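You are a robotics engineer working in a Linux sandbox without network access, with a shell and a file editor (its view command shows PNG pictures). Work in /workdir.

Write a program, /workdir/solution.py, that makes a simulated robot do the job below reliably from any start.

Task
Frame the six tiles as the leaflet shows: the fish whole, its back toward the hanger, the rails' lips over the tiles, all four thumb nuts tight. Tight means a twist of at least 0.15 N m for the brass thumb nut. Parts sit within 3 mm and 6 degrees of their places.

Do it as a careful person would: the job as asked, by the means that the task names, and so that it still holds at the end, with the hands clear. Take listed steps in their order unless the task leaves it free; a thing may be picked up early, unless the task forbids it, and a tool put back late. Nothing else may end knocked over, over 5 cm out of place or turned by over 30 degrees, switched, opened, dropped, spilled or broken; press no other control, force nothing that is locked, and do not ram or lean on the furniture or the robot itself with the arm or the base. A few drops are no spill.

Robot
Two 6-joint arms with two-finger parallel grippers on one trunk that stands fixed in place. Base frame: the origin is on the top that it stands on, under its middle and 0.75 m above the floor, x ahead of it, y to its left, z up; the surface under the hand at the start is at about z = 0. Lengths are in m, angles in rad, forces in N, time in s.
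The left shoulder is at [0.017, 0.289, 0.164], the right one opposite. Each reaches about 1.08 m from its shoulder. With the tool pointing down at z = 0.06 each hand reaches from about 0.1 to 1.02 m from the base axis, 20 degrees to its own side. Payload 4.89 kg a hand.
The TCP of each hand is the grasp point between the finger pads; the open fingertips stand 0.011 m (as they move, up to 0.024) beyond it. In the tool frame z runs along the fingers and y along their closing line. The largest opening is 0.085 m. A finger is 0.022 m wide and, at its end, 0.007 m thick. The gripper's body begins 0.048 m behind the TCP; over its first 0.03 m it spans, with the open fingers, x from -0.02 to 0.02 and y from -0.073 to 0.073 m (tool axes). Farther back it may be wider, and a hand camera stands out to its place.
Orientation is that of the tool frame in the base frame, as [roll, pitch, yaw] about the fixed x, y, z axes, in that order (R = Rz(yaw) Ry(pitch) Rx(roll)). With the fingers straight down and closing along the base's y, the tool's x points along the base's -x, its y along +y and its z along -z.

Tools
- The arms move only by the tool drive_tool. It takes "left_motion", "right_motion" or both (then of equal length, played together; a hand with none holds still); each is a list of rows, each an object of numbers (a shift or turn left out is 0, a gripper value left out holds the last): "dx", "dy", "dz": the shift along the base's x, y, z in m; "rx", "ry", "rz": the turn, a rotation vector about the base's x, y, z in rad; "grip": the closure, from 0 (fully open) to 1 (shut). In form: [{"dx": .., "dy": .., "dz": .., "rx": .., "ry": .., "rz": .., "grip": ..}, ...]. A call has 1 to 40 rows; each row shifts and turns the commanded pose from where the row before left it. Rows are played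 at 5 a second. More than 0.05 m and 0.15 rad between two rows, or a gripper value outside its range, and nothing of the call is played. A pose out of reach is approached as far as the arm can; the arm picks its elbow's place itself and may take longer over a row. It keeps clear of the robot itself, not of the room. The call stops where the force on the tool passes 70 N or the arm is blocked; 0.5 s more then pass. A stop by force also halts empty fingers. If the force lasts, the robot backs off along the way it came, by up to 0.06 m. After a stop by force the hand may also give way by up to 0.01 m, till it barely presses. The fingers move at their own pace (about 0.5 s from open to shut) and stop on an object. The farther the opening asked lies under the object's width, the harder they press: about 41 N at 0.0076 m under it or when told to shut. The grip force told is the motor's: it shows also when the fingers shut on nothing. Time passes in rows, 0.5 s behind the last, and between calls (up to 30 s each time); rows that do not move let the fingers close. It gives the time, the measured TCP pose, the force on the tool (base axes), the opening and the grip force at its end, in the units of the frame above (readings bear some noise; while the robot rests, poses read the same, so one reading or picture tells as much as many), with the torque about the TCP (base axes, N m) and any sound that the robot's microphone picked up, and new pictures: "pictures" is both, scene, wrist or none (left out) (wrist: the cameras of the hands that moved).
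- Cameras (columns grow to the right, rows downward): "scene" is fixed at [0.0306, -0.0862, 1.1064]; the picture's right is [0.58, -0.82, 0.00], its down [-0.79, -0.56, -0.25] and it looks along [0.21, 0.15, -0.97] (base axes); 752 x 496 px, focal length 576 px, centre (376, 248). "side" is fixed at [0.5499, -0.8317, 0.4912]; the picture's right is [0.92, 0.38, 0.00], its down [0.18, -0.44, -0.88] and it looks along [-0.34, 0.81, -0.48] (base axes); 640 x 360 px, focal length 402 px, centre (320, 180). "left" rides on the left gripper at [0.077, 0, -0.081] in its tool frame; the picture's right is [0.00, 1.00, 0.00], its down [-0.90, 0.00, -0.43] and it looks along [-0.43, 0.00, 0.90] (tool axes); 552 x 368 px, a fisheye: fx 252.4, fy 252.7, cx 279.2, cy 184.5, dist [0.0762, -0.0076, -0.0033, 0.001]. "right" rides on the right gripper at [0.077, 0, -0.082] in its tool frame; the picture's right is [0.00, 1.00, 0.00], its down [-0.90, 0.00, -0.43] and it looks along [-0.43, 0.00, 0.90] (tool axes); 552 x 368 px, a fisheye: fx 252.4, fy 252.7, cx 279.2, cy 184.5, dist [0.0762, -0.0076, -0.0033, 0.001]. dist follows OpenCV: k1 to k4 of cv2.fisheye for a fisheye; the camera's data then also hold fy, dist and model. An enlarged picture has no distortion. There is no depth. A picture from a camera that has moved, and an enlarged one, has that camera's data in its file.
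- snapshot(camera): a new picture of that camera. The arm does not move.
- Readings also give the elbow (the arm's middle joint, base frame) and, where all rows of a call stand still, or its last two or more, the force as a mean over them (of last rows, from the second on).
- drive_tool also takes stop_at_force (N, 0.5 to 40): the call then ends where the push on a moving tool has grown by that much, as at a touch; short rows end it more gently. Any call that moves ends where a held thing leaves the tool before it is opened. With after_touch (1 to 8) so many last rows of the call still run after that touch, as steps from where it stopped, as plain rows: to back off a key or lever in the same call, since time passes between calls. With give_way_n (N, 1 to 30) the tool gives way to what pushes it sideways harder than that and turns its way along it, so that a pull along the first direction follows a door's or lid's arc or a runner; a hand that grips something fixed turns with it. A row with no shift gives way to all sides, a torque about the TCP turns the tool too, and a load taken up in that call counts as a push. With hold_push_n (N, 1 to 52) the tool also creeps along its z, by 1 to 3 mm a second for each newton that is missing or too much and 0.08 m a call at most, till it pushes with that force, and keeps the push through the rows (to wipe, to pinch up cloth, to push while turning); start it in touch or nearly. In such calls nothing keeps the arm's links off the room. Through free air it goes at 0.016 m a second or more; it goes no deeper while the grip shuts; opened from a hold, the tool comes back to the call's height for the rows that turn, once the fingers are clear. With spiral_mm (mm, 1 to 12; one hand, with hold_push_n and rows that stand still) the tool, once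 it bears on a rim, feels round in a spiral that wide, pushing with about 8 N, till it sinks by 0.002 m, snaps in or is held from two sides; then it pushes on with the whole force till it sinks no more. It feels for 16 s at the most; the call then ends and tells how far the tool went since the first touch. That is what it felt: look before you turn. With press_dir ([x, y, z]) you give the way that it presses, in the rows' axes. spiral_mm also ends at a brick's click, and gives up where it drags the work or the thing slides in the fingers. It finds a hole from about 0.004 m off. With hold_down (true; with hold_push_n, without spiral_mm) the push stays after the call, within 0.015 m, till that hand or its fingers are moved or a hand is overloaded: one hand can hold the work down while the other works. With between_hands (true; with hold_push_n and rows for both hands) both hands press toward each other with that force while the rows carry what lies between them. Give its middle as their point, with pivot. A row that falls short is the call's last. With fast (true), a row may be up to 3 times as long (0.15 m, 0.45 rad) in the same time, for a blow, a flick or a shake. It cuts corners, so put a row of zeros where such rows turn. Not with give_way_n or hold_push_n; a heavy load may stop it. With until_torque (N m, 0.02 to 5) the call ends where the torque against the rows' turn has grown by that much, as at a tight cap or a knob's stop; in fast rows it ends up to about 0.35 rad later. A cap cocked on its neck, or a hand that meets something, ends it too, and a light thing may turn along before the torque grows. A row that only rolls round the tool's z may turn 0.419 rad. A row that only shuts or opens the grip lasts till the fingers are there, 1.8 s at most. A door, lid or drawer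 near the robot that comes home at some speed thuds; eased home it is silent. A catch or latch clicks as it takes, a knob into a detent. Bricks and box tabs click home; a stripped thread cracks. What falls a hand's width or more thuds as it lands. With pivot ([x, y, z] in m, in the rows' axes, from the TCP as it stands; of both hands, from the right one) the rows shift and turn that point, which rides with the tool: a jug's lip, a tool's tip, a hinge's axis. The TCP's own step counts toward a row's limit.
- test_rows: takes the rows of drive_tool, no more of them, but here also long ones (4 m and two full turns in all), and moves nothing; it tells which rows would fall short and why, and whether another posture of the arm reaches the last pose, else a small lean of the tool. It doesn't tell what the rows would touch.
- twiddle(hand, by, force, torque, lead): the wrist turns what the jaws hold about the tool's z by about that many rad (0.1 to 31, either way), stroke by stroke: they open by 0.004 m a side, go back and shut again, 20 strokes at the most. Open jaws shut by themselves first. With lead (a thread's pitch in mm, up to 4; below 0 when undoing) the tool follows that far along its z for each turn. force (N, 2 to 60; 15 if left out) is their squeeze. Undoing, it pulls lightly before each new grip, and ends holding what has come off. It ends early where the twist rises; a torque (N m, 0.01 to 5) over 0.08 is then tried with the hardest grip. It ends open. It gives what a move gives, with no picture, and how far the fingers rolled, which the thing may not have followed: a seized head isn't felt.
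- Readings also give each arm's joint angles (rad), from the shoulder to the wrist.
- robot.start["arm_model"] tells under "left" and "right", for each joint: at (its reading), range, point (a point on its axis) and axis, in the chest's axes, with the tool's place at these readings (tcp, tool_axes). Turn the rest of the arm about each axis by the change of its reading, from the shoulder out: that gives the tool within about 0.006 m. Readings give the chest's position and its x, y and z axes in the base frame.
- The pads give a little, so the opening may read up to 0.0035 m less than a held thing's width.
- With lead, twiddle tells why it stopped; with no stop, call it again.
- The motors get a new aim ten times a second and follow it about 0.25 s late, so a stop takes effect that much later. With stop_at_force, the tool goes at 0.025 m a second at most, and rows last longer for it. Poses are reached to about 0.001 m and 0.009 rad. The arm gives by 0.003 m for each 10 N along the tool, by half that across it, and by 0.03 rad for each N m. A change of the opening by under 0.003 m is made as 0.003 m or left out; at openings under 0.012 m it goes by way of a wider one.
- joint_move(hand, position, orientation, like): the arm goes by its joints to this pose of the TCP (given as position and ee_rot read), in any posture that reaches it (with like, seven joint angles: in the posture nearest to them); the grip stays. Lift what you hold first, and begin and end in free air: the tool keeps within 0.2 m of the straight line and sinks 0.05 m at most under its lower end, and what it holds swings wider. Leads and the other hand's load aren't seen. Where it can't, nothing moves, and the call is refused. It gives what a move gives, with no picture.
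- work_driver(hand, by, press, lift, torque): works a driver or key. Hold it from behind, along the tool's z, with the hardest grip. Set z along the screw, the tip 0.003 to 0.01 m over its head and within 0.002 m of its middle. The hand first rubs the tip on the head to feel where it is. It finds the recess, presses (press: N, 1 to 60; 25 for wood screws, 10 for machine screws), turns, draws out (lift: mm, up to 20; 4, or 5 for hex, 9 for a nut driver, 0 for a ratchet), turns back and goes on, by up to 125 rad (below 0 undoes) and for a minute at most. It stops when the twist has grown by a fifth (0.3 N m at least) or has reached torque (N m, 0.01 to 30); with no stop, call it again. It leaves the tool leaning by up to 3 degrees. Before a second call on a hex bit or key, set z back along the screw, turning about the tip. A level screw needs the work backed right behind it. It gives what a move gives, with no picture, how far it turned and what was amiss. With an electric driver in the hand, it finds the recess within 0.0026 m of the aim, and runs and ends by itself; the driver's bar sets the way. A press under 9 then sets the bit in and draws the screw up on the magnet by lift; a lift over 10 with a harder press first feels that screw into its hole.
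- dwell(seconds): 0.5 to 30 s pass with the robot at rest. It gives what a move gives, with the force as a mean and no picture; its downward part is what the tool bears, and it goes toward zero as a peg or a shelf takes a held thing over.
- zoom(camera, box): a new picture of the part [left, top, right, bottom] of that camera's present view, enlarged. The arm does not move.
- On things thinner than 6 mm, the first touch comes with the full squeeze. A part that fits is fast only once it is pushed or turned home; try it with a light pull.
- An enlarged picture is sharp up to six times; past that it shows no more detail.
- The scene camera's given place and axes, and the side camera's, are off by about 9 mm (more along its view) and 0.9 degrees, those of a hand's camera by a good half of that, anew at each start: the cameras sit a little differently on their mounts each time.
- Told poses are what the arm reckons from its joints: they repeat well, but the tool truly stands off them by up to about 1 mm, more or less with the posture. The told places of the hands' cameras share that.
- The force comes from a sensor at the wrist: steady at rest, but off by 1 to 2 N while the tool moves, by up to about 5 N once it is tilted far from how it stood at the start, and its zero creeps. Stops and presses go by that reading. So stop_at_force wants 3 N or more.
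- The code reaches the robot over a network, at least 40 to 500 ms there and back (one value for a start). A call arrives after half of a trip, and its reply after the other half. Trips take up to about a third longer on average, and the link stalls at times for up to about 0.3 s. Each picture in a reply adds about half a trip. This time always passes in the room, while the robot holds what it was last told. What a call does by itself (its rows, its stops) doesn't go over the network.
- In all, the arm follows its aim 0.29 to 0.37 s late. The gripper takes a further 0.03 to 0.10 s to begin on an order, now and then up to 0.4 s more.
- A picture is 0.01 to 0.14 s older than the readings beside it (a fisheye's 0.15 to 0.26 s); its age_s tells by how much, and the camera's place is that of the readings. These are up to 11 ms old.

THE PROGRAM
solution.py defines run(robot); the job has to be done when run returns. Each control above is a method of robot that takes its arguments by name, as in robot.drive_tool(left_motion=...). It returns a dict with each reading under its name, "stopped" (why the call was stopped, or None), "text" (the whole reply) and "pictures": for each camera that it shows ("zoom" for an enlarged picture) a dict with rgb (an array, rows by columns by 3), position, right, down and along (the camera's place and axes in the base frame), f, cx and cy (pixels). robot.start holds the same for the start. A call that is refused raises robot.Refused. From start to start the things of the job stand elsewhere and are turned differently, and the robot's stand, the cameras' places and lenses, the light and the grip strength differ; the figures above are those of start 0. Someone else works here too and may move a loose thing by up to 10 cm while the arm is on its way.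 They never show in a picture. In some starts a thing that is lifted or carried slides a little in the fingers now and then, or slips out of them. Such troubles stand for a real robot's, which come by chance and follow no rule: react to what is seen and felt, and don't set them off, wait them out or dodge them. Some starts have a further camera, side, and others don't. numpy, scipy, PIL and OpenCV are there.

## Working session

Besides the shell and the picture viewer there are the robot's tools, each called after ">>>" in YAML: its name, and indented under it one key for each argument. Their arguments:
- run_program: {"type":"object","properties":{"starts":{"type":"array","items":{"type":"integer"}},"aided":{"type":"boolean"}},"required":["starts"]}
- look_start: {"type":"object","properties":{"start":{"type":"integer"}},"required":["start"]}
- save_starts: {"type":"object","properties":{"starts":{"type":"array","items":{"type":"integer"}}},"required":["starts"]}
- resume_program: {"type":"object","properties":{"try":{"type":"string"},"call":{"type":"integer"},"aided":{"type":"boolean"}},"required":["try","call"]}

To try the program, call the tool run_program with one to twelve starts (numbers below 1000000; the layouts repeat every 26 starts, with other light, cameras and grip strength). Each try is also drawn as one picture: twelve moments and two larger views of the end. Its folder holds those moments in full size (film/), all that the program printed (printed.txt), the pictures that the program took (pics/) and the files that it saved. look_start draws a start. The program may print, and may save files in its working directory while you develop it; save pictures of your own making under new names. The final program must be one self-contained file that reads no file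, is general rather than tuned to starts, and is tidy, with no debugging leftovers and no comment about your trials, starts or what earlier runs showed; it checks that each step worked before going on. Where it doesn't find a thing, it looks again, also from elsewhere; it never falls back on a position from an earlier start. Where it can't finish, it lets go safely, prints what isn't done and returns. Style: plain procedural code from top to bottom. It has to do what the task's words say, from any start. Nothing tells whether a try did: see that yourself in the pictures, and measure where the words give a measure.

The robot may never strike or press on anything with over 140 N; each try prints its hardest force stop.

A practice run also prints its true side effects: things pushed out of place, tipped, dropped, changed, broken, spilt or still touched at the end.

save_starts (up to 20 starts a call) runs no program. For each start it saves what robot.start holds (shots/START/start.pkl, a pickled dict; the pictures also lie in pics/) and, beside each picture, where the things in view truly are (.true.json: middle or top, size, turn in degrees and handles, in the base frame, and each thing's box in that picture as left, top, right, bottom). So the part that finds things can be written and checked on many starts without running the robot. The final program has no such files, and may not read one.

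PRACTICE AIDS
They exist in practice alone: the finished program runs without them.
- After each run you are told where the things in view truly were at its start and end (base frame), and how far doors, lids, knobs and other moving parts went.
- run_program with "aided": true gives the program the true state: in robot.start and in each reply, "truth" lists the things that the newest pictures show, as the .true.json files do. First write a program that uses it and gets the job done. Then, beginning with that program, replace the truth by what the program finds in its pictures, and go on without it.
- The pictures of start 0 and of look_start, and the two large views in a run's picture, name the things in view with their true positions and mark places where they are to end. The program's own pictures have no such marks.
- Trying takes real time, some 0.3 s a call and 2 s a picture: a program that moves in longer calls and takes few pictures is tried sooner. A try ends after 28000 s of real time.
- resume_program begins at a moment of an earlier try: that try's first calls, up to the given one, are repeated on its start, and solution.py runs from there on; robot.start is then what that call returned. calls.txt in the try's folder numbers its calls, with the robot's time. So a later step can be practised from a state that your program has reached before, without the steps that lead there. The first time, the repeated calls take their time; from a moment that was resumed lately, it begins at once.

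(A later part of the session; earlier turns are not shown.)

>>> resume_program:
  try: "011_start17"
  call: 224

```text
start 17: the program ran to its end; ended at 661 s after 57 calls; force stops 0; side effects: none; picture: runs/012_start17/film.png
truly, at the start (base frame, m): picture backboard middle [0.312, -0.015, 0.019], turned -88.0 degrees; blue picture tile middle [0.342, 0.17, 0.005], turned -92.0 degrees; pink picture tile middle [0.126, 0.069, 0.005], turned -173.0 degrees; yellow picture tile middle [0.146, 0.169, 0.005], turned 41.0 degrees; green picture tile middle [0.446, 0.327, 0.005], turned -80.0 degrees; purple picture tile middle [0.34, 0.32, 0.005], turned -154.0 degrees; orange picture tile middle [0.048, 0.163, 0.005], turned -34.0 degrees; short frame rail middle [0.115, -0.094, 0.008], turned -23.0 degrees; long frame rail middle [0.474, 0.119, 0.008], turned -88.0 degrees; short frame rail middle [0.257, -0.259, 0.008], turned 177.0 degrees; long frame rail middle [0.432, -0.193, 0.008], turned 92.0 degrees; brass thumb nut middle [0.333, -0.182, 0.007], turned -151.0 degrees; brass thumb nut middle [0.118, -0.27, 0.007], turned 179.0 degrees; brass thumb nut middle [0.469, -0.448, 0.007], turned 45.0 degrees; brass thumb nut middle [0.48, -0.208, 0.007], turned -73.0 degrees; tile picture leaflet middle [0.611, -0.149, 0.133], turned -91.0 degrees
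truly, at the end (base frame, m): picture backboard middle [0.31, -0.015, 0.019], turned -88.0 degrees; blue picture tile middle [0.323, 0.037, 0.019], turned -88.0 degrees; pink picture tile middle [0.324, -0.014, 0.019], turned -88.0 degrees; yellow picture tile middle [0.327, -0.065, 0.019], turned -88.0 degrees; green picture tile middle [0.446, 0.327, 0.005], turned -80.0 degrees; purple picture tile middle [0.273, -0.016, 0.019], turned -88.0 degrees; orange picture tile middle [0.048, 0.163, 0.005], turned -34.0 degrees; short frame rail middle [0.302, -0.1, 0.022], turned 2.0 degrees; long frame rail middle [0.359, -0.013, 0.022], turned 92.0 degrees; short frame rail middle [0.296, 0.07, 0.022], turned -178.0 degrees; long frame rail middle [0.239, -0.017, 0.022], turned -88.0 degrees; brass thumb nut middle [0.364, -0.1, 0.036], turned 88.0 degrees; brass thumb nut middle [0.235, 0.07, 0.036], turned -134.0 degrees; brass thumb nut middle [0.469, -0.448, 0.007], turned 45.0 degrees; brass thumb nut middle [0.48, -0.208, 0.007], turned -73.0 degrees; plaster mould foot middle [0.03, -0.75, 0.013], turned -87.0 degrees
open 2.096 [0.07, 0.08, -0.02] [0.69, -0.26, -0.38] 0.0365 0.1 None
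['stopped', 'text', 'clock', 'left_position', 'left_ee_rot', 'left_ft_force', 'left_mean force', 'left_moment', 'left_finger_gap', 'left_finger_force', 'left_joint angles', 'left_elbow', 'right_position', 'right_ee_rot', 'right_ft_force', 'right_mean force', 'right_moment', 'right_finger_gap', 'right_finger_force', 'right_joint angles', 'right_elbow', "left joints allow a turn about the tool's z of", 'chest position', 'chest axes', 'pictures']
open 2.096 [0.04, 0.12, -0.01] [0.7, -0.28, -0.38] 0.0365 0.0 None
shut 2.096 [0.11, -0.1, -0.03] [-0.93, 0.32, -0.32] 0.0233 33.0 None
-2 2.064 [0.03, 0.09, 0.12] [0.59, -0.5, -0.79] 0.0233 32.8 None
-4 2.033 [0.2, 0.03, 0.12] [-0.06, -0.91, -0.07] 0.0233 32.9 None
-6 2.0 [0.04, 0.11, 0.15] [0.86, 0.04, -0.66] 0.0235 33.0 None
-8 1.965 [-0.06, 0.17, 0.18] [0.5, 0.01, -0.14] 0.0235 32.8 None
-10 1.93 [-0.06, 0.03, 0.15] [0.56, 0.38, -0.38] 0.0235 33.0 None
-12 1.894 [-0.12, 0.04, 0.1] [0.42, 0.65, -0.25] 0.0235 32.9 None
-14 1.862 [0.02, 0.23, 0.13] [0.56, -0.03, -0.94] 0.0235 32.9 None
-16 1.822 [-0.04, 0.09, 0.09] [0.69, 0.04, -0.45] 0.024 32.4 None
-18 1.79 [-0.04, 0.25, 0.17] [1.19, 0.42, -0.57] 0.024 33.7 None
-20 1.754 [0.08, 0.18, 0.14] [0.97, -0.37, -0.71] 0.024 33.2 None
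-22 1.721 [0.05, 0.11, 0.09] [0.39, -0.38, -0.74] 0.024 32.5 None
-24 1.684 [0.02, 0.23, 0.09] [1.07, -0.14, -1.03] 0.024 32.9 None
-26 1.649 [0.15, -0.03, -0.01] [0.5, -0.34, -1.26] 0.024 33.1 None
-28 1.614 [0.02, 0.2, 0.05] [0.83, -0.59, -0.56] 0.0235 33.0 None
-30 1.579 [0.05, 0.05, 0.02] [0.27, -0.54, -0.56] 0.0235 32.7 None
-32 1.543 [0.1, -0.03, -0.08] [1.53, -0.05, -0.75] 0.0235 32.3 None
back 1.571 [0.12, -0.04, -0.14] [0.52, -0.47, -0.81] 0.0235 32.8 None
back 1.604 [0.04, 0.11, -0.03] [0.54, -0.67, -0.47] 0.0235 32.8 None
back 1.641 [0.08, 0.11, -0.09] [0.96, -0.69, 0.09] 0.0235 33.3 None
back 1.677 [-0.07, 0.19, -0.07] [1.17, 0.17, 0.14] 0.0235 33.0 None
back 1.71 [-0.06, 0.16, -0.05] [0.46, -0.35, 0.06] 0.024 32.9 None
back 1.747 [-0.04, 0.08, -0.08] [0.66, 0.16, -0.29] 0.024 32.4 None
back 1.78 [-0.04, 0.22, -0.04] [1.1, 0.02, -0.75] 0.024 33.4 None
back 1.815 [-0.01, 0.22, -0.04] [1.17, 0.02, -0.4] 0.024 32.8 None
back 1.85 [0.07, 0.07, -0.08] [0.75, -0.5, -0.18] 0.024 33.4 None
back 1.885 [-0.08, 0.08, -0.02] [0.0, 0.48, -0.53] 0.024 32.8 None
```

```bash
cd /workdir && cat > solution.py <<'EOF'
import numpy as np
def run(robot):
    def st(tag):
        r=robot.snapshot(camera='left'); T=r['truth']
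        print(tag,[(t['centre'],t['yaw']) for t in T if ('nut' in t['name'] and t['centre'][2]>.02 and t['centre'][0]<.3) or 'backboard' in t['name']])
    def tw(**k):
        r=robot.twiddle(hand='left',**k); t=r['text']; print(k,t[t.find('fingers rolled'):].replace('\n',' | ')[:200],[l for l in t.split('\n') if 'sound' in l],r['left_ee_rot'][2],round(r['clock'])); st('   ')
    st('start')
    tw(by=-1.5,force=40,lead=-1)
    for q in (.05,.1,.15,.2,.25,.3,.4,.5,.7): tw(by=3,force=15,torque=q,lead=1)
EOF
```

```text
(no output)
```

>>> resume_program:
  try: "011_start17"
  call: 224
  aided: true

```text
start 17: the program ran to its end; ended at 733 s after 21 calls; force stops 0; side effects: none; picture: runs/013_start17/film.png
truly, at the start (base frame, m): picture backboard middle [0.312, -0.015, 0.019], turned -88.0 degrees; blue picture tile middle [0.342, 0.17, 0.005], turned -92.0 degrees; pink picture tile middle [0.126, 0.069, 0.005], turned -173.0 degrees; yellow picture tile middle [0.146, 0.169, 0.005], turned 41.0 degrees; green picture tile middle [0.446, 0.327, 0.005], turned -80.0 degrees; purple picture tile middle [0.34, 0.32, 0.005], turned -154.0 degrees; orange picture tile middle [0.048, 0.163, 0.005], turned -34.0 degrees; short frame rail middle [0.115, -0.094, 0.008], turned -23.0 degrees; long frame rail middle [0.474, 0.119, 0.008], turned -88.0 degrees; short frame rail middle [0.257, -0.259, 0.008], turned 177.0 degrees; long frame rail middle [0.432, -0.193, 0.008], turned 92.0 degrees; brass thumb nut middle [0.333, -0.182, 0.007], turned -151.0 degrees; brass thumb nut middle [0.118, -0.27, 0.007], turned 179.0 degrees; brass thumb nut middle [0.469, -0.448, 0.007], turned 45.0 degrees; brass thumb nut middle [0.48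, -0.208, 0.007], turned -73.0 degrees; tile picture leaflet middle [0.611, -0.149, 0.133], turned -91.0 degrees
truly, at the end (base frame, m): picture backboard middle [0.309, -0.013, 0.019], turned -88.0 degrees; blue picture tile middle [0.322, 0.038, 0.019], turned -88.0 degrees; pink picture tile middle [0.324, -0.013, 0.019], turned -88.0 degrees; yellow picture tile middle [0.326, -0.064, 0.019], turned -88.0 degrees; green picture tile middle [0.446, 0.327, 0.005], turned -80.0 degrees; purple picture tile middle [0.272, -0.015, 0.019], turned -88.0 degrees; orange picture tile middle [0.048, 0.163, 0.005], turned -34.0 degrees; short frame rail middle [0.301, -0.099, 0.022], turned 2.0 degrees; long frame rail middle [0.358, -0.012, 0.022], turned 92.0 degrees; short frame rail middle [0.295, 0.071, 0.022], turned -178.0 degrees; long frame rail middle [0.238, -0.015, 0.022], turned -88.0 degrees; brass thumb nut middle [0.363, -0.099, 0.036], turned 88.0 degrees; brass thumb nut middle [0.234, 0.071, 0.036], turned -141.0 degrees; brass thumb nut middle [0.469, -0.448, 0.007], turned 45.0 degrees; brass thumb nut middle [0.48, -0.208, 0.007], turned -73.0 degrees; plaster mould foot middle [0.03, -0.75, 0.013], turned -87.0 degrees
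start [([0.31, -0.015, 0.019], -88.0), ([0.235, 0.07, 0.036], -135.0)]
{'by': -1.5, 'force': 40, 'lead': -1} fingers rolled: -1.501 | strokes: 3 [] -2.698 605
    [([0.31, -0.015, 0.019], -88.0), ([0.234, 0.07, 0.036], -50.0)]
{'by': 3, 'force': 15, 'torque': 0.05, 'lead': 1} fingers rolled: 0.803 | strokes: 2 | stopped: the twist at the wrist rose to the torque asked for [] -2.877 621
    [([0.31, -0.015, 0.019], -88.0), ([0.234, 0.07, 0.036], -106.0)]
{'by': 3, 'force': 15, 'torque': 0.1, 'lead': 1} fingers rolled: 0.0 | strokes: 2 | stopped: the twist at the wrist rose to the torque asked for [] -3.019 633
    [([0.31, -0.014, 0.019], -88.0), ([0.234, 0.07, 0.036], -115.0)]
{'by': 3, 'force': 15, 'torque': 0.15, 'lead': 1} fingers rolled: 0.0 | strokes: 2 | stopped: the twist at the wrist rose to the torque asked for [] -3.131 645
    [([0.31, -0.014, 0.019], -88.0), ([0.234, 0.07, 0.036], -119.0)]
{'by': 3, 'force': 15, 'torque': 0.2, 'lead': 1} fingers rolled: 0.279 | strokes: 2 | stopped: the twist at the wrist rose to the torque asked for [] 2.82 657
    [([0.31, -0.014, 0.019], -88.0), ([0.234, 0.07, 0.036], -124.0)]
{'by': 3, 'force': 15, 'torque': 0.25, 'lead': 1} fingers rolled: 0.0 | strokes: 2 | stopped: the twist at the wrist rose to the torque asked for [] 2.686 670
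    [([0.31, -0.014, 0.019], -88.0), ([0.234, 0.07, 0.036], -133.0)]
{'by': 3, 'force': 15, 'torque': 0.3, 'lead': 1} fingers rolled: 0.0 | strokes: 2 | stopped: the twist at the wrist rose to the torque asked for [] 2.553 682
    [([0.31, -0.014, 0.019], -88.0), ([0.234, 0.07, 0.036], -136.0)]
{'by': 3, 'force': 15, 'torque': 0.4, 'lead': 1} fingers rolled: 3.002 | strokes: 3 [] 1.646 700
    [([0.31, -0.014, 0.019], -88.0), ([0.234, 0.07, 0.036], -138.0)]
{'by': 3, 'force': 15, 'torque': 0.5, 'lead': 1} fingers rolled: 3.002 | strokes: 3 [] 0.749 717
    [([0.309, -0.014, 0.019], -88.0), ([0.233, 0.07, 0.036], -139.0)]
{'by': 3, 'force': 15, 'torque': 0.7, 'lead': 1} fingers rolled: 3.002 | strokes: 2 [] -0.155 733
    [([0.309, -0.013, 0.019], -88.0), ([0.234, 0.071, 0.036], -141.0)]
```

```bash
cd /workdir && sed -n 210,220p runs/011_start17/calls.txt; cat > solution.py <<'EOF'
import numpy as np
def run(robot):
    S={'r':robot.drive_tool(left_motion=[{}])}
    def go(rows,**k): S['r']=robot.drive_tool(left_motion=rows,**k); return S['r']
    def pos(): return np.array(S['r']['left_position'])*1000
    def to(p): d=np.round(p-pos())/1000; go([{'dx':d[0],'dy':d[1],'dz':d[2]}])
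    def st():
        T=robot.snapshot(camera='left')['truth']
        return [(t['centre'],t['yaw'],t['tilt']) for t in T if ('nut' in t['name'] and t['centre'][2]>.02 and t['centre'][0]<.3) or 'backboard' in t['name']]
    p0=pos(); print(p0,st())
    for d in [(0,0),(1,0),(2,0),(3,0),(-1,0),(-2,0),(-3,0),(0,1),(0,2),(0,3),(0,-1),(0,-2),(0,-3),(0,0)]:
        to(p0+[*d,0]); r=go([{'dz':-.001}]*9,stop_at_force=3); r2=go([{}]*3)
        print(d,bool(r['stopped']),np.round(pos()-p0,1),r2['left_mean force'],r2['left_moment'])
        to(np.r_[pos()[:2],p0[2]])
    print(st())
EOF
```

```text
210 421.5 s drive_tool
211 425.3 s drive_tool
212 425.4 s zoom
213 425.5 s zoom
214 426.9 s drive_tool
215 427.0 s zoom
216 427.1 s zoom
217 428.3 s drive_tool
218 429.7 s drive_tool
219 429.7 s zoom
220 492.9 s twiddle
```

>>> resume_program:
  try: "011_start17"
  call: 217
  aided: true

```text
start 17: the program ran to its end; ended at 499 s after 59 calls; force stops 0; side effects: pic nut is still touched; picture: runs/014_start17/film.png
truly, at the start (base frame, m): picture backboard middle [0.312, -0.015, 0.019], turned -88.0 degrees; blue picture tile middle [0.342, 0.17, 0.005], turned -92.0 degrees; pink picture tile middle [0.126, 0.069, 0.005], turned -173.0 degrees; yellow picture tile middle [0.146, 0.169, 0.005], turned 41.0 degrees; green picture tile middle [0.446, 0.327, 0.005], turned -80.0 degrees; purple picture tile middle [0.34, 0.32, 0.005], turned -154.0 degrees; orange picture tile middle [0.048, 0.163, 0.005], turned -34.0 degrees; short frame rail middle [0.115, -0.094, 0.008], turned -23.0 degrees; long frame rail middle [0.474, 0.119, 0.008], turned -88.0 degrees; short frame rail middle [0.257, -0.259, 0.008], turned 177.0 degrees; long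 frame rail middle [0.432, -0.193, 0.008], turned 92.0 degrees; brass thumb nut middle [0.333, -0.182, 0.007], turned -151.0 degrees; brass thumb nut middle [0.118, -0.27, 0.007], turned 179.0 degrees; brass thumb nut middle [0.469, -0.448, 0.007], turned 45.0 degrees; brass thumb nut middle [0.48, -0.208, 0.007], turned -73.0 degrees; tile picture leaflet middle [0.611, -0.149, 0.133], turned -91.0 degrees
truly, at the end (base frame, m): picture backboard middle [0.312, -0.014, 0.019], turned -89.0 degrees; blue picture tile middle [0.326, 0.036, 0.019], turned -89.0 degrees; pink picture tile middle [0.326, -0.014, 0.019], turned -89.0 degrees; yellow picture tile middle [0.327, -0.065, 0.019], turned -89.0 degrees; green picture tile middle [0.446, 0.327, 0.005], turned -80.0 degrees; purple picture tile middle [0.275, -0.016, 0.019], turned -89.0 degrees; orange picture tile middle [0.048, 0.163, 0.005], turned -34.0 degrees; short frame rail middle [0.303, -0.099, 0.022], turned 1.0 degrees; long frame rail middle [0.36, -0.013, 0.022], turned 91.0 degrees; short frame rail middle [0.299, 0.07, 0.022], turned -179.0 degrees; long frame rail middle [0.241, -0.016, 0.022], turned -89.0 degrees; brass thumb nut middle [0.365, -0.1, 0.036], turned 87.0 degrees; brass thumb nut middle [0.234, 0.071, 0.047], turned -78.0 degrees; brass thumb nut middle [0.469, -0.448, 0.007], turned 45.0 degrees; brass thumb nut middle [0.48, -0.208, 0.007], turned -73.0 degrees; plaster mould foot middle [0.03, -0.75, 0.013], turned -87.0 degrees
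[235.9  69.1  68.5] [([0.312, -0.016, 0.019], -88.0, 0), ([0.236, 0.07, 0.047], -87.0, 1)]
(0, 0) True [ 0.3  0.3 -5. ] [-0.44, -0.38, -0.55] [0.08, -0.11, 0.0]
(1, 0) True [ 0.9  0.1 -5.2] [0.41, -0.38, -0.29] [0.1, 0.05, 0.01]
(2, 0) True [ 1.8  0.1 -5. ] [0.27, 0.16, -0.98] [-0.03, 0.02, -0.01]
(3, 0) True [ 2.6  0.1 -4.8] [0.17, 0.49, -0.09] [-0.05, 0.03, -0.01]
(-1, 0) True [-1.   0.4 -2.8] [0.08, 0.05, -0.6] [-0.02, -0.01, 0.01]
(-2, 0) True [-2.   0.1 -2.8] [0.06, -0.19, -0.29] [0.06, -0.01, 0.0]
(-3, 0) True [-3.   0.2 -2.9] [0.25, 0.37, -0.47] [-0.11, 0.02, 0.0]
(0, 1) True [ 0.   1.3 -2.9] [0.28, 0.66, -0.11] [-0.1, 0.0, -0.02]
(0, 2) True [ 0.   2.1 -2.6] [1.34, -0.2, -0.14] [0.07, 0.22, 0.0]
(0, 3) True [-0.1  3.1 -2.7] [0.34, -0.26, -0.93] [0.03, 0.03, 0.0]
(0, -1) True [-0.1 -0.9 -2.8] [0.37, 0.32, -0.22] [-0.08, 0.04, 0.0]
(0, -2) True [-0.2 -1.9 -3. ] [0.85, -0.56, -0.27] [0.08, 0.09, -0.01]
(0, -3) True [-0.3 -3.1 -3. ] [0.45, 0.16, -0.59] [-0.03, 0.05, 0.0]
(0, 0) True [-0.3  0.2 -3. ] [0.25, -0.35, -0.53] [0.06, 0.02, 0.0]
[([0.312, -0.014, 0.019], -89.0, 0), ([0.234, 0.071, 0.047], -78.0, 1)]
```

```bash
cd /workdir && cat > solution.py <<'EOF'
import numpy as np
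def run(robot):
    S={'r':robot.drive_tool(left_motion=[{}])}
    def go(rows,**k): S['r']=robot.drive_tool(left_motion=rows,**k); return S['r']
    def pos(): return np.array(S['r']['left_position'])*1000
    def yaw(): return S['r']['left_ee_rot'][2]
    def st():
        T=robot.snapshot(camera='left')['truth']
        return [(t['centre'],t['yaw'],t['tilt']) for t in T if ('nut' in t['name'] and t['centre'][2]>.02 and t['centre'][0]<.3)],[t['yaw'] for t in T if 'backboard' in t['name']]
    go([{'dz':-.001}]*9,stop_at_force=3); p0=pos(); y0=yaw(); print(p0,st())
    go([{'dz':-.001}])
    span=np.radians(70); total=0; low=0
    for i in range(45):
        r=go([{'rz':-span/4}]*4,until_torque=.2); turned=(y0-yaw())%(2*np.pi); total+=turned
        if i<4 or i%6==0 or r['stopped']: print(i,round(r['clock']),r['stopped'] and r['stopped'][:70],round(turned,2),round(total,1),np.round(pos()-p0,1),r['left_ft_force'],r['left_moment'][2],st())
        if r['stopped']: break
        dz=min(0,round(p0[2]-total/(2*np.pi)-pos()[2]))/1000
        go([{'grip':1-.031/.0852}]+[{'rz':turned/3}]*3+[{'dz':dz},{'grip':1}])
    for q in (.2,.2,.25):
        b=(y0-yaw()+1)%(2*np.pi)-1
        go([{'grip':1-.031/.0852}]+[{'rz':b/3}]*3+[{},{'grip':1}])
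        r=go([{'rz':-span/14}]*14,until_torque=q); print(q,bool(r['stopped']),round((y0-yaw()+1)%(2*np.pi)-1,2),r['left_moment'][2],st())
    go([{'grip':.55}])
    r=robot.twiddle(hand='left',by=-1.5,force=40,lead=-1); print(st())
    for q in (.05,.15): robot.twiddle(hand='left',by=3,force=15,torque=q,lead=1); print(q,st())
EOF
```

```text
(no output)
```

>>> resume_program:
  try: "011_start17"
  call: 217
  aided: true

```text
start 17: the program ran to its end; ended at 628 s after 93 calls; force stops 0; side effects: none; picture: runs/015_start17/film.png
truly, at the start (base frame, m): picture backboard middle [0.312, -0.015, 0.019], turned -88.0 degrees; blue picture tile middle [0.342, 0.17, 0.005], turned -92.0 degrees; pink picture tile middle [0.126, 0.069, 0.005], turned -173.0 degrees; yellow picture tile middle [0.146, 0.169, 0.005], turned 41.0 degrees; green picture tile middle [0.446, 0.327, 0.005], turned -80.0 degrees; purple picture tile middle [0.34, 0.32, 0.005], turned -154.0 degrees; orange picture tile middle [0.048, 0.163, 0.005], turned -34.0 degrees; short frame rail middle [0.115, -0.094, 0.008], turned -23.0 degrees; long frame rail middle [0.474, 0.119, 0.008], turned -88.0 degrees; short frame rail middle [0.257, -0.259, 0.008], turned 177.0 degrees; long frame rail middle [0.432, -0.193, 0.008], turned 92.0 degrees; brass thumb nut middle [0.333, -0.182, 0.007], turned -151.0 degrees; brass thumb nut middle [0.118, -0.27, 0.007], turned 179.0 degrees; brass thumb nut middle [0.469, -0.448, 0.007], turned 45.0 degrees; brass thumb nut middle [0.48, -0.208, 0.007], turned -73.0 degrees; tile picture leaflet middle [0.611, -0.149, 0.133], turned -91.0 degrees
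truly, at the end (base frame, m): picture backboard middle [0.31, -0.014, 0.019], turned -88.0 degrees; blue picture tile middle [0.323, 0.037, 0.019], turned -88.0 degrees; pink picture tile middle [0.325, -0.014, 0.019], turned -88.0 degrees; yellow picture tile middle [0.327, -0.064, 0.019], turned -88.0 degrees; green picture tile middle [0.446, 0.327, 0.005], turned -80.0 degrees; purple picture tile middle [0.273, -0.015, 0.019], turned -88.0 degrees; orange picture tile middle [0.048, 0.163, 0.005], turned -34.0 degrees; short frame rail middle [0.302, -0.099, 0.022], turned 2.0 degrees; long frame rail middle [0.359, -0.013, 0.022], turned 92.0 degrees; short frame rail middle [0.296, 0.071, 0.022], turned -178.0 degrees; long frame rail middle [0.239, -0.016, 0.022], turned -88.0 degrees; brass thumb nut middle [0.364, -0.1, 0.036], turned 88.0 degrees; brass thumb nut middle [0.235, 0.07, 0.036], turned -117.0 degrees; brass thumb nut middle [0.469, -0.448, 0.007], turned 45.0 degrees; brass thumb nut middle [0.48, -0.208, 0.007], turned -73.0 degrees; plaster mould foot middle [0.03, -0.75, 0.013], turned -87.0 degrees
[235.9  69.3  63.7] ([([0.236, 0.069, 0.042], -87.0, 0)], [-88.0])
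0 434 None 1.22 1.2 [-0.7 -0.1 -0.5] [-0.7, 1.4, 2.7] 0.02 ([([0.236, 0.069, 0.042], -157.0, 0)], [-88.0])
1 438 None 1.22 2.4 [-0.2  0.4 -1.9] [-0.3, 1.3, -1.0] 0.02 ([([0.236, 0.07, 0.042], 133.0, 0)], [-88.0])
2 443 None 1.22 3.7 [-0.6  0.3 -0.9] [-3.9, 0.6, 0.2] 0.03 ([([0.236, 0.069, 0.041], 63.0, 0)], [-88.0])
3 447 None 1.22 4.9 [-0.5  0.3 -1.1] [-3.5, 0.7, 0.8] 0.02 ([([0.236, 0.07, 0.041], -7.0, 0)], [-88.0])
6 460 None 1.22 8.6 [-0.5  0.5 -1.7] [-0.3, 0.6, -1.0] 0.02 ([([0.236, 0.069, 0.041], 144.0, 0)], [-88.0])
12 486 None 1.22 15.9 [-0.3  0.8 -3. ] [0.1, 0.7, -0.9] 0.02 ([([0.236, 0.07, 0.039], 84.0, 0)], [-88.0])
18 512 None 1.22 23.2 [-0.3  0.5 -3.2] [-4.0, 0.2, 0.9] 0.0 ([([0.236, 0.07, 0.038], 24.0, 0)], [-88.0])
24 539 None 1.22 30.5 [-0.5  0.3 -4.3] [-0.6, 0.4, -1.5] 0.02 ([([0.236, 0.07, 0.037], -36.0, 0)], [-88.0])
30 566 None 1.22 37.9 [-0.4  0.4 -6.2] [-2.6, 2.3, 0.0] 0.03 ([([0.236, 0.07, 0.036], -96.0, 0)], [-88.0])
31 571 stopped in row 4 (left hand): the torque grew by the amount asked; the 0.63 38.5 [-0.4  0.3 -6. ] [1.1, -0.9, -0.9] -0.11 ([([0.236, 0.07, 0.036], -116.0, 0)], [-88.0])
0.2 True 0.4 -0.19 ([([0.236, 0.07, 0.036], -125.0, 0)], [-88.0])
0.2 True 0.02 -0.03 ([([0.235, 0.07, 0.036], -129.0, 0)], [-88.0])
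0.25 True 0.02 -0.18 ([([0.235, 0.07, 0.036], -133.0, 0)], [-88.0])
([([0.235, 0.07, 0.036], -47.0, 0)], [-88.0])
0.05 ([([0.235, 0.07, 0.036], -103.0, 0)], [-88.0])
0.15 ([([0.235, 0.07, 0.036], -117.0, 0)], [-88.0])
```

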